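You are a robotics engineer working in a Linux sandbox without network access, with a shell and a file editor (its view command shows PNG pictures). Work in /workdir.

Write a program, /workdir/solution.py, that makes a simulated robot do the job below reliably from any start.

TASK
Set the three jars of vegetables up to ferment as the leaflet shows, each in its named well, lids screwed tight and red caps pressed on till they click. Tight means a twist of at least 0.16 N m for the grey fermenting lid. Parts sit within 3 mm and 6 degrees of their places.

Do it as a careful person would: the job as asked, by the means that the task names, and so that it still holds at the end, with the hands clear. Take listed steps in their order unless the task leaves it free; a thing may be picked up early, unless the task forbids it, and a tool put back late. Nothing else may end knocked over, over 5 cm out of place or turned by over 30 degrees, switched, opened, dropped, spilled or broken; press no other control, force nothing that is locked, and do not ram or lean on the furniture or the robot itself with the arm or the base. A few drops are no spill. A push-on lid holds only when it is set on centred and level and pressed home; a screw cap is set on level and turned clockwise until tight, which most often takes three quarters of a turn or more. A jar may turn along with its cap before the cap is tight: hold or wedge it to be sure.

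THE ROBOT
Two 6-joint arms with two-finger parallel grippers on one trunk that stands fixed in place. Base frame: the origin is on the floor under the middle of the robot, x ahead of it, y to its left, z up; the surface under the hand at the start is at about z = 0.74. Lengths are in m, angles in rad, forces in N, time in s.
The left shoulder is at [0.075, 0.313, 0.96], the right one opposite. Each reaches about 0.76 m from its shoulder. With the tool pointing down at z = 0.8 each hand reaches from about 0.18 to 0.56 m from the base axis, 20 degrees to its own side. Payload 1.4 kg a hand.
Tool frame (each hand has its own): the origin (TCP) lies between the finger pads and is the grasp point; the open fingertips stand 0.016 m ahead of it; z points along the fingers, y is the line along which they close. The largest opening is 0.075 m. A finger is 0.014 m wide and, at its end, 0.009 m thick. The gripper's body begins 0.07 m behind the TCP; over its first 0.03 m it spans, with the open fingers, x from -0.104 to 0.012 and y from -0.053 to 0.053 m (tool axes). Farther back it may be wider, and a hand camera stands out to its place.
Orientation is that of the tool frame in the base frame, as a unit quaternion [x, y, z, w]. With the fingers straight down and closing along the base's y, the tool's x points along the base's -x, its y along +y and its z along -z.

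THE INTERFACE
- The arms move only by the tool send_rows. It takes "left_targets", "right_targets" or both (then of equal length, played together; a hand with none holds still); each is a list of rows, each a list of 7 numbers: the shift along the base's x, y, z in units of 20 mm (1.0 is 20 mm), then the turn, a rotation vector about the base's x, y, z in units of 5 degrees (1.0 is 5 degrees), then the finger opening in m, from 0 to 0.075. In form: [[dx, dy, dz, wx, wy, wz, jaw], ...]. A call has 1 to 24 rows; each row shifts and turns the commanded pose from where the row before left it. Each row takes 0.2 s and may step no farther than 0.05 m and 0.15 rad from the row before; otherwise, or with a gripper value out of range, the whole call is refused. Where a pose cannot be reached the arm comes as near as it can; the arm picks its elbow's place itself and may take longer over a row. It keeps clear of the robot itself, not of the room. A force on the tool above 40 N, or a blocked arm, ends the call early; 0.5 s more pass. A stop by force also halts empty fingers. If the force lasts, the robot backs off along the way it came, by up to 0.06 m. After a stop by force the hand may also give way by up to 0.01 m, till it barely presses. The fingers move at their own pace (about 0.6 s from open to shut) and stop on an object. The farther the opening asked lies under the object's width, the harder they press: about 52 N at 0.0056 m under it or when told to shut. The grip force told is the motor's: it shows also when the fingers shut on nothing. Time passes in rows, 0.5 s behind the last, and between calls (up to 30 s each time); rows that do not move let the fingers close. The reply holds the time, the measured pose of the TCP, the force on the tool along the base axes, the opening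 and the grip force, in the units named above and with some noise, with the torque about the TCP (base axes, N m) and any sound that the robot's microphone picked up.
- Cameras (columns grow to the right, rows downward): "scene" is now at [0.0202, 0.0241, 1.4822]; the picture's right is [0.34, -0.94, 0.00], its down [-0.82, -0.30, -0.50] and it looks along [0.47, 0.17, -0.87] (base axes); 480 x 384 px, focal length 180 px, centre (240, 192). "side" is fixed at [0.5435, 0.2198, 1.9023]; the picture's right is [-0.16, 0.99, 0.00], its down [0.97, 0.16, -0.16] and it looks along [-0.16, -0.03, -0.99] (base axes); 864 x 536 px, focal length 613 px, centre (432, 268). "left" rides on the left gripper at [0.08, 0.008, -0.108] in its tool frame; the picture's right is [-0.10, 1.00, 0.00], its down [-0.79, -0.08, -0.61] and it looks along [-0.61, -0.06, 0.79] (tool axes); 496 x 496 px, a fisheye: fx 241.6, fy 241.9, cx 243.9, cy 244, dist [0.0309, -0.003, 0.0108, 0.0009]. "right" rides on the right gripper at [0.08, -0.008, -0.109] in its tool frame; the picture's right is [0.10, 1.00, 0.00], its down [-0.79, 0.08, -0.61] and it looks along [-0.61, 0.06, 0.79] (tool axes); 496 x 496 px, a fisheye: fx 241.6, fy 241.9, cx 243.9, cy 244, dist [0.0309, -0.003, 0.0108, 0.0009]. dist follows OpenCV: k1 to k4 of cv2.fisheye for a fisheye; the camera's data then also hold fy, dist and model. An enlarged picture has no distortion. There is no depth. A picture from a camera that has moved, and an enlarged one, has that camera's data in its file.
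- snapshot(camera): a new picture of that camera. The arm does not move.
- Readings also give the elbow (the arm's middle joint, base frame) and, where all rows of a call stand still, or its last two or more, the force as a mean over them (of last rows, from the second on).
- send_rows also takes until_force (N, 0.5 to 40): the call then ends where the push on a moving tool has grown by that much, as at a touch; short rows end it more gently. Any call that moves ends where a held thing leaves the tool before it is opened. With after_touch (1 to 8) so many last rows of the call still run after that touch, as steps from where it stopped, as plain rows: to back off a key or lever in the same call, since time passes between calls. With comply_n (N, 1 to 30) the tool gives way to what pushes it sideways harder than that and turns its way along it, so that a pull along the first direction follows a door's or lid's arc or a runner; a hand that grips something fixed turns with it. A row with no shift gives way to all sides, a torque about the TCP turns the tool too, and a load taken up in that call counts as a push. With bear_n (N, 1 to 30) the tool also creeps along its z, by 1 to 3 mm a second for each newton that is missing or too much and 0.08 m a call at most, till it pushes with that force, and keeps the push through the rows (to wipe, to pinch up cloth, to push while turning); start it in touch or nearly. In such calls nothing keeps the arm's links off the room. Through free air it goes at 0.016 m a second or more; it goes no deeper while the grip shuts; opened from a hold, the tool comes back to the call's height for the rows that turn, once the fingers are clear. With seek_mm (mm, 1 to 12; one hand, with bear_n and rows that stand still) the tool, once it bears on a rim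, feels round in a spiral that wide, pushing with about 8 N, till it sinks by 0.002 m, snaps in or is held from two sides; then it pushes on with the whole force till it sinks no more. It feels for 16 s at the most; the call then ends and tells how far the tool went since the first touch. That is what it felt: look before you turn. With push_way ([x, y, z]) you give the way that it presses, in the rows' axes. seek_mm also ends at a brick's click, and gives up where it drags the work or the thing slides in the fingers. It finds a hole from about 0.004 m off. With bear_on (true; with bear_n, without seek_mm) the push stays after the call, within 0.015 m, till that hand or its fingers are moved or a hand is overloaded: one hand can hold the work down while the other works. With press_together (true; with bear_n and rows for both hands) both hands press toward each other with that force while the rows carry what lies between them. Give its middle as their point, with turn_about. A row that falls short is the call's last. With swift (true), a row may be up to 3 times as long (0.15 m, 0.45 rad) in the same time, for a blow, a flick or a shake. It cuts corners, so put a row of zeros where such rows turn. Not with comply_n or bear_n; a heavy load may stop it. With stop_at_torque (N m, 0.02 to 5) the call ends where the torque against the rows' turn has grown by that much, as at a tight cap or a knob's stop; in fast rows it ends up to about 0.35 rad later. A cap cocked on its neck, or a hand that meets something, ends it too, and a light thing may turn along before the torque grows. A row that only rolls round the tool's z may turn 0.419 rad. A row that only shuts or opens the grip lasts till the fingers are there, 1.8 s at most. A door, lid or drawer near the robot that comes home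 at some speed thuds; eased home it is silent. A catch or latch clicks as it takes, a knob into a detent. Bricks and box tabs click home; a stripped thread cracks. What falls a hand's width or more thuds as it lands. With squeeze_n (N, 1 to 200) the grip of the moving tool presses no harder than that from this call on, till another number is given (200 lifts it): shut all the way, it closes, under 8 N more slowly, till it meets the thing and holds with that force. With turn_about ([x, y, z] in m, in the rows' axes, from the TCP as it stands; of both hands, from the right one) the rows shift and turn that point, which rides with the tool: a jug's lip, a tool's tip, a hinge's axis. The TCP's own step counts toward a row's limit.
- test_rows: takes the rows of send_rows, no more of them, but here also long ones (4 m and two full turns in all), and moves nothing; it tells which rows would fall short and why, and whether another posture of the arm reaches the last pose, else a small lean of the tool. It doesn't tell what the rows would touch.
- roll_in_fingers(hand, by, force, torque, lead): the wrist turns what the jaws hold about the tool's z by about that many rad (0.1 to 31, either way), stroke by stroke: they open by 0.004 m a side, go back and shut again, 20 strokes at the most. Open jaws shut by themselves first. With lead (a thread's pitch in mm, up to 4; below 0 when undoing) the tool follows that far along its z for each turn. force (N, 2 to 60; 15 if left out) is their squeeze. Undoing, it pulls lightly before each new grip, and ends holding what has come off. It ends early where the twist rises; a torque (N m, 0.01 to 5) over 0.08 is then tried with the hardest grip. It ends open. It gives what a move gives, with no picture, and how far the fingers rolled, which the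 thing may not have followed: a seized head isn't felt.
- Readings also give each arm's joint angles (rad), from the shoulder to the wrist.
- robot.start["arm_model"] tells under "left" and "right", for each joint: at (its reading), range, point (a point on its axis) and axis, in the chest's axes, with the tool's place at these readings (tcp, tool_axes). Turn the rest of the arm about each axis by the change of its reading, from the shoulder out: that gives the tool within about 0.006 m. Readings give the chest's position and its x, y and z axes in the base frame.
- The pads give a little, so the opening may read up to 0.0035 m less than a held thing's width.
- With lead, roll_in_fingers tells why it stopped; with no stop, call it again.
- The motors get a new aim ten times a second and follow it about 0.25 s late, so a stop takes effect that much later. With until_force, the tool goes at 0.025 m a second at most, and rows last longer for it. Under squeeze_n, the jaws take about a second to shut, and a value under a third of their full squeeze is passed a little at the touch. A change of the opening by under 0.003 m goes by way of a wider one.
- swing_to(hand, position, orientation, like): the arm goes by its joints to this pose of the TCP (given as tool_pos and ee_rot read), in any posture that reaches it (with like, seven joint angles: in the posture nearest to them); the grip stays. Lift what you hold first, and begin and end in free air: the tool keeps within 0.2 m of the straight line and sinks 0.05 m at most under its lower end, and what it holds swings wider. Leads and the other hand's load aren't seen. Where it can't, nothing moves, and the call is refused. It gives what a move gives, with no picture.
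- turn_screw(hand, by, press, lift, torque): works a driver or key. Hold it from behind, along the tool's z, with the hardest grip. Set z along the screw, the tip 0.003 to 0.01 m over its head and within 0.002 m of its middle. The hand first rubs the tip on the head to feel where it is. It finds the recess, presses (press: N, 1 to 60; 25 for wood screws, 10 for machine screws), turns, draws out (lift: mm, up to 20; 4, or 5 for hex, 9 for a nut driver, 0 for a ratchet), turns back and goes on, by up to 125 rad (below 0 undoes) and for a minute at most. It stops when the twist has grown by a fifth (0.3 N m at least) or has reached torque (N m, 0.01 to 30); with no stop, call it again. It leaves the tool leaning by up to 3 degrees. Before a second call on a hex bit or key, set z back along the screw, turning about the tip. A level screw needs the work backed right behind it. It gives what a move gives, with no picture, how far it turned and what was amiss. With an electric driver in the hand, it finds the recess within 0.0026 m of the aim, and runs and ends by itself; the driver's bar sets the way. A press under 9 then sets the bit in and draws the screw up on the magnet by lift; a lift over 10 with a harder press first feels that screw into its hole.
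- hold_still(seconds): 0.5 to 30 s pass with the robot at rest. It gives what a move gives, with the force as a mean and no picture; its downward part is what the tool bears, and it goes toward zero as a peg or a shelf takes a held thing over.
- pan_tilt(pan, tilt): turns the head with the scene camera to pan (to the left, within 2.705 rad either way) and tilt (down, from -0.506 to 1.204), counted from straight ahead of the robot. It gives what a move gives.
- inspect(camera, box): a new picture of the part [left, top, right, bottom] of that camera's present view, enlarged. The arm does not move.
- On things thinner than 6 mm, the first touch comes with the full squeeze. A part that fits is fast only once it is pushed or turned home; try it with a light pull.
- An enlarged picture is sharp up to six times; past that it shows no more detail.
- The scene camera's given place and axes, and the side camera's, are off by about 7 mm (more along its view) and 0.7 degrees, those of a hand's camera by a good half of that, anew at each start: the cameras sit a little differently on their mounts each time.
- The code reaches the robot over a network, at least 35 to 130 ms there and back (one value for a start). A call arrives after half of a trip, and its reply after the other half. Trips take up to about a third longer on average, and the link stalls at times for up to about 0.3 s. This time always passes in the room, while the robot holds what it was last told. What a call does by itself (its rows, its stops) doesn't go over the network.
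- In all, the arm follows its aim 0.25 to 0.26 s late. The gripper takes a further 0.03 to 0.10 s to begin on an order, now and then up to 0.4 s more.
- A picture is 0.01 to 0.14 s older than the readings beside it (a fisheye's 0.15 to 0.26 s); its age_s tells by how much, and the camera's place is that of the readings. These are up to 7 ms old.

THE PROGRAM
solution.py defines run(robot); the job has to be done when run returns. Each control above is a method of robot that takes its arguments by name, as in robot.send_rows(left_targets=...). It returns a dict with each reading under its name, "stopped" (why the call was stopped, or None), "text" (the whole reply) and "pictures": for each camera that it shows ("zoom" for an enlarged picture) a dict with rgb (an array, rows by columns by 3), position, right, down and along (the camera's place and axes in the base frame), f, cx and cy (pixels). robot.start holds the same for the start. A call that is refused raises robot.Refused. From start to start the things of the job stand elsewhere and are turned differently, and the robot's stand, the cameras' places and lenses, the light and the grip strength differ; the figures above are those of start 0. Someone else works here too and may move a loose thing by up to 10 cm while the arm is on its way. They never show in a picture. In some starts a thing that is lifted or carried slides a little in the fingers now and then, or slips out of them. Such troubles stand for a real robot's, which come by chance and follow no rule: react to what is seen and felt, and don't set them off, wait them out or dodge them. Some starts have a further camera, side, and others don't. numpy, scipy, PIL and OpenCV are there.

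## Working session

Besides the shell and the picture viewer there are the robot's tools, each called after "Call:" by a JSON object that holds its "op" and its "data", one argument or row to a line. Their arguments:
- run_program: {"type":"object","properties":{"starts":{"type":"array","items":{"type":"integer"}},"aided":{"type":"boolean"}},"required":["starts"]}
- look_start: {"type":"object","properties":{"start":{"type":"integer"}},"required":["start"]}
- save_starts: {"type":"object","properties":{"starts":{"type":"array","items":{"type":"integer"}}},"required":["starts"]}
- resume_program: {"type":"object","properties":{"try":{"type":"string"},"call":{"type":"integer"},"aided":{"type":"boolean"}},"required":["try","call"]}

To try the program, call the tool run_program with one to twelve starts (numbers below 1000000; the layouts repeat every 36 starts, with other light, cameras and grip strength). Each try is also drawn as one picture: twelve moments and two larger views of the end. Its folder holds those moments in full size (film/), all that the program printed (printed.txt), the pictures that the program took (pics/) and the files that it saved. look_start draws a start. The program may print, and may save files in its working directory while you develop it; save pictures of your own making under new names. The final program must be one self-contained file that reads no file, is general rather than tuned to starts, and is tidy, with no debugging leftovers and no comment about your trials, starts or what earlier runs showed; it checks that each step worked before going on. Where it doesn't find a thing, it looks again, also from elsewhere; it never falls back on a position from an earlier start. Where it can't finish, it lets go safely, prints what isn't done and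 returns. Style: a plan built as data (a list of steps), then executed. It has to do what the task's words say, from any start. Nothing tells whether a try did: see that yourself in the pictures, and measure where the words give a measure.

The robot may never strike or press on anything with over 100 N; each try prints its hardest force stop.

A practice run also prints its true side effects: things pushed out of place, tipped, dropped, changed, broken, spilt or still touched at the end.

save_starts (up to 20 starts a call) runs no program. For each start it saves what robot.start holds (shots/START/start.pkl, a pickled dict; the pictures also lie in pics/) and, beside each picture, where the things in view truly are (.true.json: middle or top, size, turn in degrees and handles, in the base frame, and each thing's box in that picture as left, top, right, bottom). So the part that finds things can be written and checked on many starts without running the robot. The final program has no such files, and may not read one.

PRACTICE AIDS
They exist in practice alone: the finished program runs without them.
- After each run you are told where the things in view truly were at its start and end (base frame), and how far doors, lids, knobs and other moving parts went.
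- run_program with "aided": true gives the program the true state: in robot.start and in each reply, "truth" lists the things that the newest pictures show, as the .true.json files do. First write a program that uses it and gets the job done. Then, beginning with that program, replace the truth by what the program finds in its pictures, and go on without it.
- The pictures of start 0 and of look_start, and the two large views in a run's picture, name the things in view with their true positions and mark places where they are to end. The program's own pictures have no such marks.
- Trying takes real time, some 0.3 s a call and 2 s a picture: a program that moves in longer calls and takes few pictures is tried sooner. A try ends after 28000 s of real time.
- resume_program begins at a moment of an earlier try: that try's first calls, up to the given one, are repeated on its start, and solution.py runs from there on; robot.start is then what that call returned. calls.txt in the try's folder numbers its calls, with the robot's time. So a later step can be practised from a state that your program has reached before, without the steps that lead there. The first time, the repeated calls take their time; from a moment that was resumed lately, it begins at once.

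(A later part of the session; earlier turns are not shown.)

Call:
{"op": "run_program", "data": {
  "starts": [5,10,11,13,14,16,17,36,39,43],
  "aided": true
}}

```text
start 5: the program ran to its end; ended at 1059 s after 610 calls; force stops 0; side effects: none; picture: runs/026_start5/film.png
truly, at the start (base frame, m): fermenting jar stand middle [0.359, 0.192, 0.754], turned -89.0 degrees; kraut jar middle [0.3, 0.587, 0.792], turned 154.0 degrees; stoneware weight middle [0.293, 0.463, 0.755], turned 65.0 degrees; clear airlock middle [0.395, -0.081, 0.757], turned -98.0 degrees; yellow airlock float middle [0.388, -0.121, 0.755], turned 95.0 degrees; beet jar middle [0.53, 0.641, 0.792], turned 72.0 degrees; stoneware weight middle [0.371, 0.685, 0.755], turned -158.0 degrees; clear airlock middle [0.407, -0.272, 0.774], turned 39.0 degrees; yellow airlock float middle [0.248, -0.121, 0.755], turned 175.0 degrees; carrot jar middle [0.412, 0.533, 0.792], turned 104.0 degrees; stoneware weight middle [0.292, 0.388, 0.755], turned -153.0 degrees; clear airlock middle [0.311, -0.171, 0.774], turned -158.0 degrees; yellow airlock float middle [0.517, -0.267, 0.755], turned 55.0 degrees; grey fermenting lid middle [0.413, 0.41, 0.754], turned -54.0 degrees; red airlock cap middle [0.262, 0.056, 0.746], turned -11.0 degrees; grey fermenting lid middle [0.479, 0.192, 0.754], turned 34.0 degrees
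truly, at the end (base frame, m): fermenting jar stand middle [0.359, 0.192, 0.754], turned -89.0 degrees; kraut jar middle [0.356, 0.292, 0.802], turned 74.0 degrees; stoneware weight middle [0.357, 0.192, 0.837], turned -43.0 degrees; clear airlock middle [0.362, 0.093, 0.889], turned -73.0 degrees; yellow airlock float middle [0.357, 0.191, 0.895], turned 134.0 degrees; beet jar middle [0.358, 0.191, 0.802], turned -22.0 degrees; stoneware weight middle [0.356, 0.292, 0.837], turned 128.0 degrees; clear airlock middle [0.358, 0.191, 0.889], turned 121.0 degrees; yellow airlock float middle [0.355, 0.292, 0.895], turned -120.0 degrees; carrot jar middle [0.361, 0.093, 0.802], turned -13.0 degrees; stoneware weight middle [0.363, 0.094, 0.837], turned 97.0 degrees; clear airlock middle [0.356, 0.292, 0.889], turned -98.0 degrees; yellow airlock float middle [0.362, 0.092, 0.895], turned 107.0 degrees; grey fermenting lid middle [0.356, 0.292, 0.856], turned -93.0 degrees; red airlock cap middle [0.356, 0.292, 0.92], turned 46.0 degrees; grey fermenting lid middle [0.361, 0.093, 0.856], turned 5.0 degrees
undone 0

start 10: the program ran to its end; ended at 1341 s after 945 calls; force stops 0; side effects: none; picture: runs/026_start10/film.png
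truly, at the start (base frame, m): fermenting jar stand middle [0.315, 0.06, 0.754], turned -93.0 degrees; kraut jar middle [0.479, 0.512, 0.792], turned -91.0 degrees; stoneware weight middle [0.428, 0.154, 0.755], turned -101.0 degrees; clear airlock middle [0.687, -0.229, 0.774], turned 174.0 degrees; yellow airlock float middle [0.272, -0.236, 0.755], turned 50.0 degrees; beet jar middle [0.352, 0.339, 0.792], turned -38.0 degrees; stoneware weight middle [0.308, 0.258, 0.755], turned 7.0 degrees; clear airlock middle [0.321, -0.297, 0.774], turned 79.0 degrees; yellow airlock float middle [0.463, -0.084, 0.755], turned -90.0 degrees; carrot jar middle [0.516, 0.354, 0.792], turned -90.0 degrees; stoneware weight middle [0.369, 0.466, 0.755], turned -56.0 degrees; clear airlock middle [0.317, -0.415, 0.774], turned -125.0 degrees; yellow airlock float middle [0.474, -0.377, 0.755], turned 82.0 degrees; grey fermenting lid middle [0.484, 0.253, 0.754], turned 165.0 degrees; red airlock cap middle [0.387, -0.301, 0.746], turned 32.0 degrees; grey fermenting lid middle [0.434, -0.002, 0.754], turned -6.0 degrees
truly, at the end (base frame, m): fermenting jar stand middle [0.315, 0.06, 0.754], turned -93.0 degrees; kraut jar middle [0.323, 0.161, 0.802], turned -174.0 degrees; stoneware weight middle [0.468, 0.125, 0.755], turned -87.0 degrees; clear airlock middle [0.687, -0.229, 0.774], turned 174.0 degrees; yellow airlock float middle [0.311, -0.041, 0.895], turned 40.0 degrees; beet jar middle [0.411, 0.139, 0.768], turned 151.0 degrees; stoneware weight middle [0.31, -0.042, 0.837], turned -71.0 degrees; clear airlock middle [0.311, -0.042, 0.889], turned 125.0 degrees; yellow airlock float middle [0.323, 0.161, 0.895], turned -72.0 degrees; carrot jar middle [0.311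, -0.041, 0.802], turned 177.0 degrees; stoneware weight middle [0.322, 0.162, 0.837], turned -139.0 degrees; clear airlock middle [0.323, 0.161, 0.889], turned -43.0 degrees; yellow airlock float middle [0.474, -0.377, 0.755], turned 82.0 degrees; grey fermenting lid middle [0.504, 0.224, 0.754], turned 167.0 degrees; red airlock cap middle [0.311, -0.042, 0.92], turned 79.0 degrees; grey fermenting lid middle [0.323, 0.161, 0.856], turned -20.0 degrees
undone 6

start 11: the program ran to its end; ended at 942 s after 562 calls; force stops 0; side effects: none; picture: runs/026_start11/film.png
truly, at the start (base frame, m): fermenting jar stand middle [0.389, 0.22, 0.754], turned -95.0 degrees; kraut jar middle [0.502, 0.629, 0.792], turned 100.0 degrees; stoneware weight middle [0.411, 0.437, 0.755], turned 7.0 degrees; clear airlock middle [0.618, -0.135, 0.774], turned -177.0 degrees; yellow airlock float middle [0.42, 0.027, 0.755], turned -150.0 degrees; beet jar middle [0.497, 0.162, 0.792], turned 177.0 degrees; stoneware weight middle [0.33, 0.432, 0.755], turned -167.0 degrees; clear airlock middle [0.326, 0.013, 0.774], turned -8.0 degrees; yellow airlock float middle [0.278, 0.011, 0.755], turned -98.0 degrees; carrot jar middle [0.654, 0.504, 0.792], turned 178.0 degrees; stoneware weight middle [0.383, 0.72, 0.755], turned -136.0 degrees; clear airlock middle [0.289, 0.079, 0.774], turned 98.0 degrees; yellow airlock float middle [0.591, -0.064, 0.755], turned 103.0 degrees; grey fermenting lid middle [0.53, 0.303, 0.754], turned 165.0 degrees; red airlock cap middle [0.407, -0.096, 0.746], turned 56.0 degrees; grey fermenting lid middle [0.526, 0.398, 0.754], turned -57.0 degrees
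truly, at the end (base frame, m): fermenting jar stand middle [0.388, 0.22, 0.754], turned -95.0 degrees; kraut jar middle [0.396, 0.321, 0.802], turned 42.0 degrees; stoneware weight middle [0.396, 0.322, 0.837], turned -35.0 degrees; clear airlock middle [0.378, 0.122, 0.889], turned -141.0 degrees; yellow airlock float middle [0.397, 0.32, 0.895], turned -109.0 degrees; beet jar middle [0.387, 0.219, 0.802], turned 157.0 degrees; stoneware weight middle [0.387, 0.219, 0.837], turned 130.0 degrees; clear airlock middle [0.396, 0.321, 0.889], turned 43.0 degrees; yellow airlock float middle [0.388, 0.218, 0.895], turned -60.0 degrees; carrot jar middle [0.378, 0.122, 0.802], turned 117.0 degrees; stoneware weight middle [0.377, 0.123, 0.837], turned 122.0 degrees; clear airlock middle [0.386, 0.219, 0.889], turned 135.0 degrees; yellow airlock float middle [0.379, 0.122, 0.895], turned 132.0 degrees; grey fermenting lid middle [0.378, 0.122, 0.856], turned 71.0 degrees; red airlock cap middle [0.396, 0.321, 0.92], turned 109.0 degrees; grey fermenting lid middle [0.396, 0.321, 0.856], turned -84.0 degrees
undone 0

start 13: the program ran to its end; ended at 1005 s after 607 calls; force stops 1, the hardest at 46 N; side effects: none; picture: runs/026_start13/film.png
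truly, at the start (base frame, m): fermenting jar stand middle [0.416, 0.222, 0.754], turned -90.0 degrees; kraut jar middle [0.509, 0.611, 0.792], turned -106.0 degrees; stoneware weight middle [0.432, 0.528, 0.755], turned -162.0 degrees; clear airlock middle [0.559, 0.079, 0.774], turned 102.0 degrees; yellow airlock float middle [0.493, -0.016, 0.755], turned -70.0 degrees; beet jar middle [0.548, 0.278, 0.792], turned 99.0 degrees; stoneware weight middle [0.325, 0.171, 0.755], turned -169.0 degrees; clear airlock middle [0.52, -0.142, 0.774], turned 53.0 degrees; yellow airlock float middle [0.337, -0.233, 0.755], turned -144.0 degrees; carrot jar middle [0.591, 0.37, 0.792], turned 94.0 degrees; stoneware weight middle [0.421, 0.687, 0.755], turned 41.0 degrees; clear airlock middle [0.513, -0.26, 0.774], turned 66.0 degrees; yellow airlock float middle [0.581, 0.032, 0.755], turned -93.0 degrees; grey fermenting lid middle [0.723, 0.507, 0.754], turned 178.0 degrees; red airlock cap middle [0.418, -0.015, 0.746], turned 176.0 degrees; grey fermenting lid middle [0.536, 0.477, 0.754], turned 29.0 degrees
truly, at the end (base frame, m): fermenting jar stand middle [0.415, 0.222, 0.754], turned -90.0 degrees; kraut jar middle [0.415, 0.323, 0.802], turned -165.0 degrees; stoneware weight middle [0.414, 0.323, 0.837], turned 145.0 degrees; clear airlock middle [0.415, 0.323, 0.889], turned 129.0 degrees; yellow airlock float middle [0.417, 0.322, 0.895], turned -30.0 degrees; beet jar middle [0.416, 0.223, 0.802], turned 64.0 degrees; stoneware weight middle [0.417, 0.122, 0.837], turned -146.0 degrees; clear airlock middle [0.416, 0.223, 0.889], turned 112.0 degrees; yellow airlock float middle [0.415, 0.223, 0.895], turned -94.0 degrees; carrot jar middle [0.417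, 0.121, 0.802], turned 8.0 degrees; stoneware weight middle [0.417, 0.224, 0.837], turned -45.0 degrees; clear airlock middle [0.417, 0.121, 0.889], turned 113.0 degrees; yellow airlock float middle [0.417, 0.121, 0.895], turned -63.0 degrees; grey fermenting lid middle [0.417, 0.121, 0.856], turned 52.0 degrees; red airlock cap middle [0.415, 0.323, 0.92], turned -139.0 degrees; grey fermenting lid middle [0.415, 0.323, 0.856], turned -14.0 degrees
undone 0

start 14: the program ran to its end; ended at 1008 s after 606 calls; force stops 0; side effects: none; picture: runs/026_start14/film.png
truly, at the start (base frame, m): fermenting jar stand middle [0.377, 0.15, 0.754], turned -92.0 degrees; kraut jar middle [0.371, 0.48, 0.792], turned 46.0 degrees; stoneware weight middle [0.379, 0.367, 0.755], turned -134.0 degrees; clear airlock middle [0.689, -0.208, 0.774], turned -112.0 degrees; yellow airlock float middle [0.361, -0.05, 0.755], turned -74.0 degrees; beet jar middle [0.469, 0.418, 0.792], turned 39.0 degrees; stoneware weight middle [0.378, 0.62, 0.755], turned -151.0 degrees; clear airlock middle [0.468, -0.197, 0.774], turned 11.0 degrees; yellow airlock float middle [0.406, -0.068, 0.755], turned 130.0 degrees; carrot jar middle [0.571, 0.462, 0.792], turned -86.0 degrees; stoneware weight middle [0.496, 0.513, 0.755], turned 20.0 degrees; clear airlock middle [0.499, -0.303, 0.774], turned -49.0 degrees; yellow airlock float middle [0.326, -0.262, 0.755], turned 150.0 degrees; grey fermenting lid middle [0.682, 0.471, 0.754], turned 14.0 degrees; red airlock cap middle [0.303, -0.055, 0.746], turned 40.0 degrees; grey fermenting lid middle [0.517, 0.235, 0.754], turned 172.0 degrees
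truly, at the end (base frame, m): fermenting jar stand middle [0.377, 0.15, 0.754], turned -92.0 degrees; kraut jar middle [0.379, 0.251, 0.802], turned -44.0 degrees; stoneware weight middle [0.379, 0.251, 0.837], turned 155.0 degrees; clear airlock middle [0.372, 0.051, 0.889], turned -72.0 degrees; yellow airlock float middle [0.379, 0.251, 0.895], turned -33.0 degrees; beet jar middle [0.377, 0.152, 0.802], turned -28.0 degrees; stoneware weight middle [0.372, 0.052, 0.837], turned 74.0 degrees; clear airlock middle [0.379, 0.251, 0.889], turned 57.0 degrees; yellow airlock float middle [0.377, 0.153, 0.895], turned 151.0 degrees; carrot jar middle [0.372, 0.051, 0.802], turned 167.0 degrees; stoneware weight middle [0.376, 0.152, 0.837], turned -57.0 degrees; clear airlock middle [0.377, 0.152, 0.889], turned 8.0 degrees; yellow airlock float middle [0.373, 0.051, 0.895], turned -176.0 degrees; grey fermenting lid middle [0.372, 0.051, 0.856], turned -90.0 degrees; red airlock cap middle [0.379, 0.251, 0.92], turned 88.0 degrees; grey fermenting lid middle [0.377, 0.152, 0.856], turned 159.0 degrees
undone 0

start 16: the program ran to its end; ended at 1102 s after 649 calls; force stops 0; side effects: none; picture: runs/026_start16/film.png
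truly, at the start (base frame, m): fermenting jar stand middle [0.434, 0.221, 0.754], turned -90.0 degrees; kraut jar middle [0.486, 0.688, 0.792], turned -56.0 degrees; stoneware weight middle [0.564, 0.362, 0.755], turned -96.0 degrees; clear airlock middle [0.721, -0.09, 0.774], turned 22.0 degrees; yellow airlock float middle [0.391, -0.012, 0.755], turned -3.0 degrees; beet jar middle [0.428, 0.487, 0.792], turned -107.0 degrees; stoneware weight middle [0.483, 0.595, 0.755], turned -11.0 degrees; clear airlock middle [0.621, -0.03, 0.774], turned 168.0 degrees; yellow airlock float middle [0.445, 0.024, 0.755], turned -129.0 degrees; carrot jar middle [0.62, 0.616, 0.792], turned -93.0 degrees; stoneware weight middle [0.378, 0.61, 0.755], turned 110.0 degrees; clear airlock middle [0.61, -0.215, 0.774], turned 138.0 degrees; yellow airlock float middle [0.384, -0.119, 0.755], turned 85.0 degrees; grey fermenting lid middle [0.572, 0.441, 0.754], turned 61.0 degrees; red airlock cap middle [0.468, -0.206, 0.746], turned -86.0 degrees; grey fermenting lid middle [0.561, 0.185, 0.754], turned -69.0 degrees
truly, at the end (base frame, m): fermenting jar stand middle [0.434, 0.221, 0.754], turned -90.0 degrees; kraut jar middle [0.435, 0.322, 0.802], turned -122.0 degrees; stoneware weight middle [0.435, 0.12, 0.837], turned -139.0 degrees; clear airlock middle [0.435, 0.121, 0.889], turned 47.0 degrees; yellow airlock float middle [0.435, 0.321, 0.895], turned 45.0 degrees; beet jar middle [0.436, 0.221, 0.802], turned -171.0 degrees; stoneware weight middle [0.434, 0.323, 0.837], turned -70.0 degrees; clear airlock middle [0.436, 0.22, 0.889], turned -156.0 degrees; yellow airlock float middle [0.437, 0.219, 0.895], turned -105.0 degrees; carrot jar middle [0.435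, 0.121, 0.802], turned -167.0 degrees; stoneware weight middle [0.435, 0.22, 0.837], turned 28.0 degrees; clear airlock middle [0.435, 0.321, 0.889], turned -158.0 degrees; yellow airlock float middle [0.436, 0.119, 0.895], turned 113.0 degrees; grey fermenting lid middle [0.435, 0.322, 0.856], turned 23.0 degrees; red airlock cap middle [0.436, 0.22, 0.92], turned -38.0 degrees; grey fermenting lid middle [0.436, 0.221, 0.856], turned -64.0 degrees
undone 0

start 17: the program ran to its end; ended at 1069 s after 641 calls; force stops 0; side effects: none; picture: runs/026_start17/film.png
truly, at the start (base frame, m): fermenting jar stand middle [0.396, 0.301, 0.754], turned -83.0 degrees; kraut jar middle [0.421, 0.7, 0.792], turned -35.0 degrees; stoneware weight middle [0.527, 0.694, 0.755], turned 163.0 degrees; clear airlock middle [0.331, 0.024, 0.774], turned -143.0 degrees; yellow airlock float middle [0.56, -0.247, 0.755], turned -117.0 degrees; beet jar middle [0.536, 0.474, 0.792], turned 143.0 degrees; stoneware weight middle [0.579, 0.58, 0.755], turned -169.0 degrees; clear airlock middle [0.483, -0.238, 0.774], turned 77.0 degrees; yellow airlock float middle [0.342, 0.116, 0.755], turned 79.0 degrees; carrot jar middle [0.697, 0.555, 0.792], turned -23.0 degrees; stoneware weight middle [0.383, 0.582, 0.755], turned -55.0 degrees; clear airlock middle [0.511, -0.125, 0.774], turned 22.0 degrees; yellow airlock float middle [0.42, -0.238, 0.755], turned -20.0 degrees; grey fermenting lid middle [0.532, 0.371, 0.754], turned 34.0 degrees; red airlock cap middle [0.489, 0.079, 0.746], turned -144.0 degrees; grey fermenting lid middle [0.532, 0.258, 0.754], turned 9.0 degrees
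truly, at the end (base frame, m): fermenting jar stand middle [0.396, 0.301, 0.754], turned -83.0 degrees; kraut jar middle [0.382, 0.401, 0.802], turned -89.0 degrees; stoneware weight middle [0.409, 0.204, 0.837], turned 82.0 degrees; clear airlock middle [0.381, 0.401, 0.889], turned -81.0 degrees; yellow airlock float middle [0.395, 0.301, 0.895], turned -49.0 degrees; beet jar middle [0.395, 0.3, 0.802], turned 71.0 degrees; stoneware weight middle [0.394, 0.301, 0.837], turned 111.0 degrees; clear airlock middle [0.41, 0.204, 0.889], turned 140.0 degrees; yellow airlock float middle [0.383, 0.401, 0.895], turned 124.0 degrees; carrot jar middle [0.41, 0.204, 0.802], turned -73.0 degrees; stoneware weight middle [0.38, 0.401, 0.837], turned -105.0 degrees; clear airlock middle [0.395, 0.3, 0.889], turned 66.0 degrees; yellow airlock float middle [0.411, 0.204, 0.895], turned 29.0 degrees; grey fermenting lid middle [0.382, 0.401, 0.856], turned 17.0 degrees; red airlock cap middle [0.381, 0.401, 0.92], turned -100.0 degrees; grey fermenting lid middle [0.41, 0.204, 0.856], turned 16.0 degrees
undone 0

start 36: the program ran to its end; ended at 952 s after 570 calls; force stops 0; side effects: none; picture: runs/026_start36/film.png
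truly, at the start (base frame, m): fermenting jar stand middle [0.338, 0.232, 0.754], turned -90.0 degrees; kraut jar middle [0.372, 0.684, 0.792], turned 65.0 degrees; stoneware weight middle [0.375, 0.594, 0.755], turned 148.0 degrees; clear airlock middle [0.309, -0.095, 0.774], turned 45.0 degrees; yellow airlock float middle [0.397, -0.249, 0.755], turned -13.0 degrees; beet jar middle [0.522, 0.399, 0.792], turned 68.0 degrees; stoneware weight middle [0.289, 0.529, 0.755], turned 125.0 degrees; clear airlock middle [0.316, -0.159, 0.774], turned 129.0 degrees; yellow airlock float middle [0.432, 0.127, 0.755], turned -102.0 degrees; carrot jar middle [0.642, 0.575, 0.792], turned 41.0 degrees; stoneware weight middle [0.468, 0.557, 0.755], turned 64.0 degrees; clear airlock middle [0.573, -0.242, 0.774], turned -21.0 degrees; yellow airlock float middle [0.588, -0.035, 0.755], turned -3.0 degrees; grey fermenting lid middle [0.413, 0.455, 0.754], turned 118.0 degrees; red airlock cap middle [0.383, -0.057, 0.746], turned -39.0 degrees; grey fermenting lid middle [0.499, 0.284, 0.754], turned -137.0 degrees
truly, at the end (base frame, m): fermenting jar stand middle [0.338, 0.232, 0.754], turned -90.0 degrees; kraut jar middle [0.336, 0.331, 0.802], turned -6.0 degrees; stoneware weight middle [0.338, 0.233, 0.837], turned 64.0 degrees; clear airlock middle [0.336, 0.331, 0.889], turned 110.0 degrees; yellow airlock float middle [0.34, 0.133, 0.895], turned 36.0 degrees; beet jar middle [0.337, 0.234, 0.802], turned 16.0 degrees; stoneware weight middle [0.341, 0.133, 0.837], turned 20.0 degrees; clear airlock middle [0.337, 0.234, 0.889], turned 177.0 degrees; yellow airlock float middle [0.337, 0.331, 0.895], turned -64.0 degrees; carrot jar middle [0.34, 0.133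, 0.802], turned -36.0 degrees; stoneware weight middle [0.335, 0.332, 0.837], turned 13.0 degrees; clear airlock middle [0.34, 0.133, 0.889], turned 31.0 degrees; yellow airlock float middle [0.337, 0.234, 0.895], turned 16.0 degrees; grey fermenting lid middle [0.34, 0.133, 0.856], turned 36.0 degrees; red airlock cap middle [0.336, 0.331, 0.92], turned 16.0 degrees; grey fermenting lid middle [0.337, 0.234, 0.856], turned -175.0 degrees
undone 0

start 39: the program ran to its end; ended at 974 s after 575 calls; force stops 0; side effects: none; picture: runs/026_start39/film.png
truly, at the start (base frame, m): fermenting jar stand middle [0.317, 0.125, 0.754], turned -89.0 degrees; kraut jar middle [0.331, 0.601, 0.792], turned 139.0 degrees; stoneware weight middle [0.398, 0.396, 0.755], turned 26.0 degrees; clear airlock middle [0.264, -0.323, 0.774], turned -114.0 degrees; yellow airlock float middle [0.642, -0.121, 0.755], turned -20.0 degrees; beet jar middle [0.283, 0.511, 0.792], turned -2.0 degrees; stoneware weight middle [0.248, 0.35, 0.755], turned -6.0 degrees; clear airlock middle [0.511, -0.363, 0.774], turned 25.0 degrees; yellow airlock float middle [0.591, -0.159, 0.755], turned -63.0 degrees; carrot jar middle [0.607, 0.459, 0.792], turned 26.0 degrees; stoneware weight middle [0.51, 0.545, 0.755], turned 119.0 degrees; clear airlock middle [0.271, -0.217, 0.774], turned -17.0 degrees; yellow airlock float middle [0.539, -0.155, 0.755], turned 67.0 degrees; grey fermenting lid middle [0.486, 0.412, 0.754], turned 8.0 degrees; red airlock cap middle [0.346, -0.075, 0.746], turned 91.0 degrees; grey fermenting lid middle [0.456, 0.125, 0.754], turned 84.0 degrees
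truly, at the end (base frame, m): fermenting jar stand middle [0.317, 0.125, 0.754], turned -89.0 degrees; kraut jar middle [0.317, 0.227, 0.802], turned 40.0 degrees; stoneware weight middle [0.316, 0.227, 0.837], turned -46.0 degrees; clear airlock middle [0.317, 0.025, 0.889], turned -72.0 degrees; yellow airlock float middle [0.317, 0.026, 0.895], turned -30.0 degrees; beet jar middle [0.315, 0.127, 0.802], turned -106.0 degrees; stoneware weight middle [0.317, 0.027, 0.837], turned -152.0 degrees; clear airlock middle [0.315, 0.127, 0.889], turned 92.0 degrees; yellow airlock float middle [0.317, 0.125, 0.895], turned -19.0 degrees; carrot jar middle [0.317, 0.025, 0.802], turned -63.0 degrees; stoneware weight middle [0.316, 0.126, 0.837], turned 30.0 degrees; clear airlock middle [0.317, 0.227, 0.889], turned 35.0 degrees; yellow airlock float middle [0.318, 0.226, 0.895], turned 108.0 degrees; grey fermenting lid middle [0.317, 0.227, 0.856], turned -75.0 degrees; red airlock cap middle [0.315, 0.127, 0.92], turned 94.0 degrees; grey fermenting lid middle [0.315, 0.127, 0.856], turned 55.0 degrees
undone 0

start 43: the program ran to its end; ended at 169 s after 113 calls; force stops 24, the hardest at 40 N; side effects: none; picture: runs/026_start43/film.png
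truly, at the start (base frame, m): fermenting jar stand middle [0.42, 0.115, 0.754], turned -90.0 degrees; kraut jar middle [0.389, 0.363, 0.792], turned -11.0 degrees; stoneware weight middle [0.499, 0.341, 0.755], turned -177.0 degrees; clear airlock middle [0.49, -0.162, 0.774], turned 45.0 degrees; yellow airlock float middle [0.607, -0.035, 0.755], turned 105.0 degrees; beet jar middle [0.59, 0.352, 0.792], turned -163.0 degrees; stoneware weight middle [0.544, 0.441, 0.755], turned -29.0 degrees; clear airlock middle [0.41, -0.361, 0.774], turned -36.0 degrees; yellow airlock float middle [0.455, -0.212, 0.755], turned -92.0 degrees; carrot jar middle [0.706, 0.41, 0.792], turned 52.0 degrees; stoneware weight middle [0.619, 0.507, 0.755], turned 16.0 degrees; clear airlock middle [0.533, -0.016, 0.774], turned -3.0 degrees; yellow airlock float middle [0.431, -0.159, 0.755], turned 89.0 degrees; grey fermenting lid middle [0.537, 0.251, 0.754], turned -138.0 degrees; red airlock cap middle [0.319, 0.207, 0.746], turned 127.0 degrees; grey fermenting lid middle [0.399, -0.097, 0.754], turned -78.0 degrees
truly, at the end (base frame, m): fermenting jar stand middle [0.42, 0.115, 0.754], turned -90.0 degrees; kraut jar middle [0.419, 0.215, 0.802], turned -36.0 degrees; stoneware weight middle [0.499, 0.341, 0.755], turned -177.0 degrees; clear airlock middle [0.49, -0.162, 0.774], turned 45.0 degrees; yellow airlock float middle [0.607, -0.035, 0.755], turned 105.0 degrees; beet jar middle [0.419, 0.115, 0.802], turned 163.0 degrees; stoneware weight middle [0.544, 0.441, 0.755], turned -29.0 degrees; clear airlock middle [0.41, -0.361, 0.774], turned -36.0 degrees; yellow airlock float middle [0.455, -0.212, 0.755], turned -92.0 degrees; carrot jar middle [0.706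, 0.41, 0.792], turned 52.0 degrees; stoneware weight middle [0.619, 0.507, 0.755], turned 16.0 degrees; clear airlock middle [0.533, -0.016, 0.774], turned -3.0 degrees; yellow airlock float middle [0.431, -0.159, 0.755], turned 89.0 degrees; grey fermenting lid middle [0.537, 0.251, 0.754], turned -138.0 degrees; red airlock cap middle [0.319, 0.207, 0.746], turned 127.0 degrees; grey fermenting lid middle [0.399, -0.097, 0.754], turned -78.0 degrees
undone 16
```

```bash
cd /workdir/dev; cat sm.py; python sm.py 026 | cut -c1-170 | head -90
```

```text
import sys,glob,re
for d in sorted(glob.glob(f'/workdir/runs/{sys.argv[1]}_start*'),key=lambda d:int(d.split('start')[1])):
    print('==',d.split('/')[-1]);step=''
    for l in open(d+'/log.txt'):
        l=l.rstrip()
        if l.startswith('STEP'): step=re.sub(r' for the| cpu.*','',l[5:])
        elif l.startswith('TROUBLE'): print('  ',step,'|',l[8:200])
        elif l.startswith('  LOSE') or 'SURVEY' in l and '[]' not in l: print('     ',l.strip())
        elif 'TEXT' in l and 'snap' not in l: print('     ',l.strip()[:160])
        elif l.startswith('PICK') and 'spot None' not in l and '-r' in sys.argv: print('     relay',l[5:120])
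        elif l.startswith('END'):
            o=[]
            for p in l[4:].split(' | '):
                m=re.search(r'(\w+) est\[(\S+) (\S+) (\S+)\](?: true\[(\S+) (\S+) (\S+)\] t(\d+))?',p)
                if m:
                    e=(float(m[2])**2+float(m[3])**2)**.5;t=m[5] and (float(m[5])**2+float(m[6])**2)**.5
                    if e>2.0 or abs(float(m[4]))>1.5 or t and (t>2.3 or int(m[8])>2): o.append(m[0])
            if o: print('   END',l.split()[1],' | '.join(o))
        elif l.startswith(('UNDONE','Traceback','WALL')): print('  ',l[:200])
== 026_start5
      SURVEY missing ['airlock']
      LOSE float [513.3 -270.1 754.9]
   float carrot  try 0 call 470 | Moved('the float is not where it was') at ['fit:2090', 'fetch:2078', 'pick:1889', 'check_loose:1831']
   UNDONE [] calls 610 cpu 120 wall 1046
== 026_start10
      SURVEY missing ['leaflet']
      TEXT 52 stopped in row 13 (left hand): the held thing left the tool; the commanded pose is now the measured one
   jar beet  try 0 call 43 | Hindered('the left arm was stopped: stopped in row 13 (left hand): the held thing left the tool; the commanded pose is now the measured one')
      LOSE jar [388.8 219.6 907.3]
      LOSE weight [418.9 157.8 754.6]
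      SURVEY missing ['leaflet', 'jar']
   jar beet  try 1 call 136 | Trouble('no jar is to be seen') at ['fit:2090', 'fetch:2074']
      SURVEY missing ['jar']
   jar beet  try 2 call 214 | Trouble('no jar is to be seen') at ['fit:2090', 'fetch:2074']
      SURVEY missing ['jar']
   jar beet  try 3 call 225 | Trouble('no jar is to be seen') at ['fit:2090', 'fetch:2074']
      SURVEY missing ['jar']
   jar beet  try 4 call 233 | Trouble('no jar is to be seen') at ['fit:2090', 'fetch:2074']
      SURVEY missing ['jar']
   jar beet  try 5 call 307 | Trouble('no jar is to be seen') at ['fit:2090', 'fetch:2074']
      TEXT 309 right hand out of reach, approached as far as the arm can: row 1 (row 1: joint 4 at its end (1 is at the shoulder); short by 0.011 m and 0.035 rad)
   jar beet (recover) try 6 call 307 | Hindered('the right arm was stopped: out of reach') at ['look_round:1805', 'park:1777', 'travel:1295', 'drive:1275', 'send:1225']
   jar beet (recover) try 6 call 307 | Hindered('the right arm was stopped: out of reach') at ['recover:2145', 'look_round:1805', 'park:1777', 'travel:1295', 'drive:1275'
      SURVEY missing ['jar']
   jar beet  try 7 call 319 | Trouble('no jar is to be seen') at ['fit:2090', 'fetch:2074']
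      SURVEY missing ['jar']
   jar carrot  try 0 call 393 | Trouble('one weight is not where it was') at ['fit:2090', 'fetch:2078', 'pick:1889', 'check_loose:1838']
      SURVEY missing ['jar']
   lid kraut  try 0 call 477 | Trouble('one airlock is not where it was') at ['fit:2090', 'fetch:2078', 'pick:1889', 'check_loose:1838']
      SURVEY missing ['jar']
   lid carrot  try 0 call 541 | Moved('the lid has shifted') at ['fit:2090', 'fetch:2078', 'pick:1889', 'check_loose:1840']
      TEXT 561 stopped in row 10 (left hand): the held thing left the tool; the commanded pose is now the measured one
   lid carrot  try 1 call 547 | Hindered('the left arm was stopped: stopped in row 10 (left hand): the held thing left the tool; the commanded pose is now the measured on
      LOSE lid [427.3 90.6 848.0]
      SURVEY missing ['jar', 'lid']
      LOSE lid [499.2 228.0 753.9]
   lid carrot  try 2 call 639 | Moved('the lid is not where it was') at ['fit:2090', 'fetch:2078', 'pick:1889', 'check_loose:1831']
      LOSE lid [499.2 227.6 754.2]
   lid carrot  try 3 call 645 | Moved('the lid is not where it was') at ['fit:2090', 'fetch:2078', 'pick:1889', 'check_loose:1831']
      LOSE lid [500.0 228.1 754.1]
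   lid carrot  try 4 call 648 | Moved('the lid is not where it was') at ['fit:2090', 'fetch:2078', 'pick:1889', 'check_loose:1831']
      LOSE lid [499.6 228.0 754.2]
   lid carrot  try 5 call 651 | Trouble('the lid is not where it was') at ['fit:2090', 'fetch:2078', 'pick:1889', 'check_loose:1831']
      SURVEY missing ['jar', 'lid']
      SURVEY missing ['jar', 'lid']
   END kraut jar est[1.7 1.1 1.1]
   UNDONE ['jar for the beet', 'weight for the beet', 'lid for the beet', 'airlock for the beet', 'float for the beet', 'cap for the beet'] calls 945 cpu 192 wall 1396
== 026_start11
   UNDONE [] calls 562 cpu 104 wall 956
== 026_start13
      TEXT 255 stopped in row 4 (left hand): the force on the tool passed its limit at 46 N (the readings are from after the stop); the commanded pose is now the meas
   lid carrot  try 0 call 253 | Hindered('the left arm was stopped: stopped in row 4 (left hand): the force on the tool passed its limit at 46 N (the readings are from af
   END carrot weight est[0.1 -0.9 -3.2] true[0.0 1.0 35.0] t0
   UNDONE [] calls 607 cpu 112 wall 1005
== 026_start14
   airlock kraut  try 0 call 313 | Trouble('one airlock is not where it was') at ['fit:2090', 'fetch:2078', 'pick:1889', 'check_loose:1838']
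   UNDONE [] calls 606 cpu 116 wall 1073
== 026_start16
   END kraut airlock est[-0.9 0.0 -1.7] true[0.0 -1.0 33.0] t0 | cap est[0.2 -0.1 1.6]
   UNDONE [] calls 649 cpu 124 wall 1127
== 026_start17
   END carrot jar est[1.7 1.4 0.9]
   UNDONE [] calls 641 cpu 116 wall 1067
== 026_start36
   END carrot airlock est[-0.1 -0.3 -1.9] true[0.0 0.0 33.0] t0
   UNDONE [] calls 570 cpu 99 wall 995
== 026_start39
   END kraut jar est[1.8 1.1 0.5]
   END beet float est[1.5 -1.5 0.2] true[2.0 -2.0 6.0] t0
   UNDONE [] calls 575 cpu 102 wall 975
== 026_start43
      TEXT 69 stopped in row 9 (left hand): the force on the tool passed its limit at 40 N (the readings are from after the stop); the commanded pose is now the measu
   jar carrot  try 0 call 64 | Hindered('the left arm was stopped: stopped in row 9 (left hand): the force on the tool passed its limit at 40 N (the readings are from aft
      TEXT 70 stopped in row 5 (left hand): the force on the tool passed its limit at 40 N (the readings are from after the stop); the commanded pose is now the measu
   jar carrot (recover) try 1 call 69 | Hindered('the left arm was stopped: stopped in row 5 (left hand): the force on the tool passed its limit at 40 N (the readings are
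      TEXT 71 stopped in row 5 (left hand): the force on the tool passed its limit at 40 N (the readings are from after the stop); the commanded pose is now the measu
   jar carrot (recover) try 2 call 70 | Hindered('the left arm was stopped: stopped in row 5 (left hand): the force on the tool passed its limit at 40 N (the readings are
      TEXT 72 stopped in row 7 (left hand): the force on the tool passed its limit at 40 N (the readings are from after the stop); the commanded pose is now the measu
   jar carrot (recover) try 3 call 71 | Hindered('the left arm was stopped: stopped in row 7 (left hand): the force on the tool passed its limit at 40 N (the readings are
      TEXT 73 stopped in row 5 (left hand): the force on the tool passed its limit at 40 N (the readings are from after the stop); the commanded pose is now the measu
   jar carrot (recover) try 4 call 72 | Hindered('the left arm was stopped: stopped in row 5 (left hand): the force on the tool passed its limit at 40 N (the readings are
      TEXT 74 stopped in row 5 (left hand): the force on the tool passed its limit at 40 N (the readings are from after the stop); the commanded pose is now the measu
   jar carrot (recover) try 5 call 73 | Hindered('the left arm was stopped: stopped in row 5 (left hand): the force on the tool passed its limit at 40 N (the readings are
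      TEXT 76 stopped in row 2 (left hand): the force on the tool passed its limit at 40 N (the readings are from after the stop); the commanded pose is now the measu
   jar carrot (recover) try 6 call 74 | Hindered('the left arm was stopped: stopped in row 2 (left hand): the force on the tool passed its limit at 40 N (the readings are
   jar carrot (recover) try 6 call 74 | Hindered('the left arm was stopped: stopped in row 2 (left hand): the force on the tool passed its limit at 40 N (the readings are
      TEXT 77 stopped in row 6 (left hand): the force on the tool passed its limit at 40 N (the readings are from after the stop); the commanded pose is now the measu
   jar carrot (recover) try 7 call 76 | Hindered('the left arm was stopped: stopped in row 6 (left hand): the force on the tool passed its limit at 40 N (the readings are
      TEXT 78 stopped in row 5 (left hand): the force on the tool passed its limit at 40 N (the readings are from after the stop); the commanded pose is now the measu
```

```bash
cd /workdir/runs/026_start10; sed -n '/^STEP jar for the beet  try 0/,/^STEP jar for the beet  try 1/p' log.txt | cut -c1-200 | head -40; echo ....; sed -n '/^STEP lid for the carrot  try 1/,/^STEP lid for the carrot  try 2/p' log.txt | cut -c1-200 | head -32; cat printed.txt | head
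```

```text
STEP jar for the beet  try 0 call 43 cpu 18 wall 96
PICK jar left at[342.4 343.8 792.4] cost 0.01 tilt 15 short 0 place False
  drv 44 l n10 at[339.6 345.7 880.6] miss[0.2 2.1 0.8] F[0.3 -0.4 1.5] Tz 0.00 w 75.2  
  look 45 sta:0.79 wei:0.86 wei:0.68 lid:0.99 wei:0.61 lid:0.70 jar:0.71 jar:0.60 wel:0.91 jar:0.74 
  look 46 jar:0.82[0.1 -0.1 1.0]  jar-true[-9.9 4.7 0.6] lean 0.1/0
  drv 47 l n1 at[339.2 343.0 879.6] miss[-0.2 -0.1 -0.2] F[0.4 0.7 0.4] Tz 0.02 w 75.2  
  drv 48 l n10 at[338.4 342.4 826.2] miss[-0.7 -0.8 -0.6] F[0.0 0.2 1.9] Tz 0.01 w 75.2  
  look 49 jar:0.74[0.6 -0.9 1.2]  jar-true[-9.9 4.6 0.6] lean 0.1/0
  grip 50 (0.0,) -> 57.6 f 58.3 moved[0.2 -0.5 -0.1]
  drv 51 l n6 at[336.9 341.9 848.8] miss[-1.4 -0.6 -1.0] F[0.6 0.1 -3.7] Tz -0.00 w 57.6  
   TEXT 52 stopped in row 13 (left hand): the held thing left the tool; the commanded pose is now the measured one
  drv 52 l n38 at[381.9 220.8 939.1] miss[81.9 160.7 59.8] F[2.6 -0.5 0.3] Tz 0.01 w 0.0  
TROUBLE Hindered('the left arm was stopped: stopped in row 13 (left hand): the held thing left the tool; the commanded pose is now the measured one') at ['fit:2102', 'go_over:1795', 'travel:1295', 'dr
PRINT jar for the beet: the left arm was stopped: stopped in row 13 (left hand): the held thing left the tool; the commanded pose is now the measured one
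STEP jar for the beet (recover) try 1 call 52 cpu 20 wall 112
  grip 53 (0.0,) -> 0.0 f 43.9 moved[3.0 0.0 0.1]
  LOSE jar [388.8 219.6 907.3]
  drv 54 l n8 at[389.7 220.7 985.5] miss[4.7 -0.1 1.6] F[2.4 -0.3 -0.7] Tz 0.01 w 0.0  
  drv 55 l n18 at[96.3 612.3 1018.7] miss[-2.0 0.2 0.3] F[0.0 0.7 -0.5] Tz 0.01 w 0.0  
  look 57 sta:0.88[0.0 -0.0 0.0] rac:0.96[0.2 -0.1 -0.1]  sta-true[-8.2 3.3 -0.2] lean 0.1/0
  look 63 rac:0.97 cap:0.95 cap:1.00 cap:1.00 flo:1.00 flo:0.99 flo:0.97 lid:0.78 air:0.76 air:0.80 
  look 63 sta:0.88 rac:0.89 wel:0.87 wel:1.00 wel:1.00 jar:0.79 cap:0.99 flo:1.00 wei:0.91 wei:MISS lid:0.78 lid:0.82 lid:0.68 
  look 63 sta:0.82 jar:0.76 wei:0.80 wei:0.82 lid:0.85 
  look 63 rac:0.99 cap:0.89 cap:0.97 cap:0.96 flo:1.00 lid:0.80 air:0.75 
  look 63 rac:0.99 jar:0.80 cap:0.83 flo:1.00 wei:MISS lid:0.88 lid:0.74 
  look 63 jar:0.79 wei:0.88 lid:0.74 
  LOSE weight [418.9 157.8 754.6]
  FOUND weight [589.1 2.8 754.7] lean 0 [0.0 -0.0 1.0] share 0.57 None
  SURVEY missing ['leaflet', 'jar']
  drv 65 l n26 at[270.4 303.2 932.3] miss[-0.3 0.1 -0.9] F[1.6 0.4 0.6] Tz -0.02 w 74.9  
  look 66 sta:0.82 wei:0.82 wei:0.75 lid:0.76 lid:0.70 jar:0.67 wel:0.92 wel:1.00 jar:0.83 wel:0.96 
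  drv 72 l n26 at[98.9 613.3 1017.1] miss[0.9 0.4 -1.2] F[0.0 -3.1 -1.4] Tz 0.03 w 74.9  
  drv 74 r n26 at[292.8 29.3 933.4] miss[0.3 1.5 0.2] F[0.0 -0.2 1.1] Tz 0.00 w 75.1  
  look 76 sta:0.93 lid:0.85 lid:0.90 flo:0.99 cap:0.66 wei:MISS lid:MISS wel:0.99 wel:1.00 jar:0.63 wel:0.93 
  drv 82 r n26 at[110.5 -609.6 1016.7] miss[2.2 1.4 -0.5] F[0.3 -1.2 1.0] Tz 0.00 w 75.1  
  drv 84 l n25 at[548.9 302.8 934.5] miss[3.2 -0.8 1.6] F[-4.2 0.9 -2.0] Tz 0.01 w 74.9  
  look 85 lid:0.67 wei:MISS jar:0.69 
  drv 90 l n12 at[517.3 103.7 920.7] miss[-2.8 0.5 -0.7] F[3.9 -1.8 0.8] Tz 0.01 w 74.9  
  look 91 lid:0.91 wei:MISS flo:0.97 lid:0.69 cap:0.99 
  drv 96 l n22 at[281.1 503.7 933.8] miss[-3.4 0.3 0.6] F[1.7 1.2 1.8] Tz -0.04 w 74.9  
....
STEP lid for the carrot  try 1 call 547 cpu 115 wall 817
PICK lid left at[475.9 257.2 753.4] cost 0.03 tilt 15 short 0 place False
  drv 549 r n31 at[97.8 -614.5 1016.1] miss[-3.6 -2.9 -0.5] F[0.1 1.1 -1.1] Tz -0.02 w 75.1  
  drv 551 l n26 at[477.1 257.1 805.0] miss[3.9 -0.6 3.2] F[-0.4 0.9 1.2] Tz 0.03 w 74.3  
  look 552 lid:0.92 wei:MISS 
  look 553 lid:0.80[-0.2 -0.0 0.4]  lid-true[-8.1 4.2 -0.6] lean 0.4/0
  drv 554 l n2 at[474.8 256.6 802.5] miss[1.6 -0.8 0.6] F[2.1 0.4 -0.6] Tz -0.00 w 74.3  
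  drv 555 l n7 at[475.1 255.1 761.1] miss[2.1 -2.4 -0.0] F[0.6 0.2 2.0] Tz 0.05 w 74.3  
  look 556 lid:0.77[0.2 1.4 0.4]  lid-true[-8.1 4.2 -0.6] lean 0.4/0
  drv 557 l n2 at[472.8 256.3 758.7] miss[-0.4 -1.3 -0.4] F[3.0 -2.0 2.3] Tz -0.04 w 74.2  
  drv 558 l n1 at[472.4 257.0 759.4] miss[-0.6 -0.5 0.2] F[3.3 -1.1 -0.7] Tz 0.00 w 74.3  
  grip 559 (0.0,) -> 57.5 f 58.4 moved[-0.4 1.4 0.1]
  drv 560 l n5 at[468.3 259.7 783.5] miss[-3.7 1.2 -1.2] F[1.0 0.0 -1.9] Tz -0.00 w 57.5  
   TEXT 561 stopped in row 10 (left hand): the held thing left the tool; the commanded pose is now the measured one
  drv 561 l n18 at[422.8 92.7 854.1] miss[125.0 129.8 -49.4] F[0.4 0.1 1.2] Tz -0.00 w 0.0  
TROUBLE Hindered('the left arm was stopped: stopped in row 10 (left hand): the held thing left the tool; the commanded pose is now the measured one') at ['fit:2102', 'go_over:1795', 'travel:1295', 'dr
PRINT lid for the carrot: the left arm was stopped: stopped in row 10 (left hand): the held thing left the tool; the commanded pose is now the measured one
STEP lid for the carrot (recover) try 2 call 561 cpu 117 wall 840
  grip 562 (0.0,) -> 0.0 f 44.2 moved[1.0 -0.2 -0.1]
  LOSE lid [427.3 90.6 848.0]
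  drv 563 l n8 at[425.6 91.5 896.6] miss[1.8 -1.1 -2.4] F[0.4 0.2 -0.8] Tz -0.03 w 0.0  
  drv 565 l n24 at[100.4 614.0 1017.2] miss[1.4 0.7 0.5] F[1.6 1.6 0.4] Tz -0.05 w 0.0  
  look 567 lea:none sta:0.86[-0.0 -0.0 0.0] rac:0.96[0.1 -0.0 0.0]  sta-true[-7.1 2.8 -0.2] lean 0.4/0
  look 573 rac:0.97 cap:1.00 cap:1.00 cap:0.97 flo:1.00 flo:0.97 flo:0.97 lid:0.79 air:0.79 air:0.80 
  look 573 sta:0.85 rac:0.94 wel:0.88 wel:1.00 wel:0.81 jar:0.75 cap:0.94 flo:1.00 wei:0.75 wei:0.56 lid:0.83 lid:0.88 
  look 573 sta:0.75 
  look 573 rac:1.00 cap:0.93 cap:1.00 cap:1.00 flo:0.97 lid:0.80 air:0.71 
  look 573 lea:0.51 rac:0.96 cap:0.95 flo:1.00 wei:MISS lid:0.90 
  look 573  
  SURVEY missing ['jar', 'lid']
  drv 575 l n26 at[271.2 303.6 933.0] miss[0.5 0.4 -0.2] F[1.5 0.4 0.9] Tz 0.02 w 74.9  
  look 576 sta:0.86 lid:0.92 wel:0.74 wel:1.00 wel:0.66 
undone 6
```

```bash
cd /workdir/runs/026_start43; sed -n '/^STEP jar for the carrot  try 0/,/^STEP jar for the carrot (recover) try 3/p' log.txt | cut -c1-220 | head -40; tail -8 log.txt | cut -c1-220
```

```text
STEP jar for the carrot  try 0 call 64 cpu 20 wall 126
PICK jar left at[700.5 408.0 792.4] cost 0.62 tilt 40 short 0 place False
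  drv 66 l n26 at[692.2 408.7 876.8] miss[-0.9 2.7 -1.0] F[6.6 1.0 -0.2] Tz -0.03 w 72.7  
  look 67 jar:0.80[7.5 1.8 4.7] 
  look 68 jar:0.89[0.3 0.4 -0.8]  jar-true[-3.7 -1.5 0.3] lean 0.2/0
   TEXT 69 stopped in row 9 (left hand): the force on the tool passed its limit at 40 N (the readings are from after the stop); the commanded pose is now the measured one
  drv 69 l n8 at[685.6 404.9 855.8] miss[-9.3 -2.4 -23.5] F[3.3 1.3 0.8] Tz -0.04 w 72.7  
TROUBLE Hindered('the left arm was stopped: stopped in row 9 (left hand): the force on the tool passed its limit at 40 N (the readings are from after the stop); the commanded pose is now the measured one') at ['fit:2090'
PRINT jar for the carrot: the left arm was stopped: stopped in row 9 (left hand): the force on the tool passed its limit at 40 N (the readings are from after the stop); the commanded pose is now the measured one
STEP jar for the carrot (recover) try 1 call 69 cpu 21 wall 135
   TEXT 70 stopped in row 5 (left hand): the force on the tool passed its limit at 40 N (the readings are from after the stop); the commanded pose is now the measured one
  drv 70 l n7 at[677.6 403.5 845.0] miss[-7.6 -1.2 -29.0] F[3.2 1.3 -0.2] Tz 0.01 w 72.7  
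TROUBLE Hindered('the left arm was stopped: stopped in row 5 (left hand): the force on the tool passed its limit at 40 N (the readings are from after the stop); the commanded pose is now the measured one') at ['recover:2
PRINT jar for the carrot: the left arm was stopped: stopped in row 5 (left hand): the force on the tool passed its limit at 40 N (the readings are from after the stop); the commanded pose is now the measured one
STEP jar for the carrot (recover) try 2 call 70 cpu 21 wall 136
   TEXT 71 stopped in row 5 (left hand): the force on the tool passed its limit at 40 N (the readings are from after the stop); the commanded pose is now the measured one
  drv 71 l n6 at[668.8 402.2 838.7] miss[-8.4 -1.1 -24.7] F[-7.3 -1.4 -2.1] Tz 0.01 w 72.7  
TROUBLE Hindered('the left arm was stopped: stopped in row 5 (left hand): the force on the tool passed its limit at 40 N (the readings are from after the stop); the commanded pose is now the measured one') at ['recover:2
PRINT jar for the carrot: the left arm was stopped: stopped in row 5 (left hand): the force on the tool passed its limit at 40 N (the readings are from after the stop); the commanded pose is now the measured one
STEP jar for the carrot (recover) try 3 call 71 cpu 21 wall 136
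  look 113 lea:1.00 rac:1.00 cap:1.00 flo:1.00 air:0.88 
  look 113 lea:0.85 rac:0.96 jar:0.76 jar:0.96 flo:0.95 lid:0.93 lid:0.91 air:0.86 
  look 113 lea:0.94 jar:0.85 wei:0.86 wei:0.89 wei:0.93 lid:0.93 
  SURVEY missing []
END kraut jar est[-0.6 -0.3 0.5]
END beet jar est[-0.8 -0.1 0.3]
END carrot 
UNDONE ['jar for the carrot', 'weight for the kraut', 'weight for the beet', 'weight for the carrot', 'lid for the kraut', 'lid for the beet', 'lid for the carrot', 'airlock for the kraut', 'airlock for the beet', 'airlo
```

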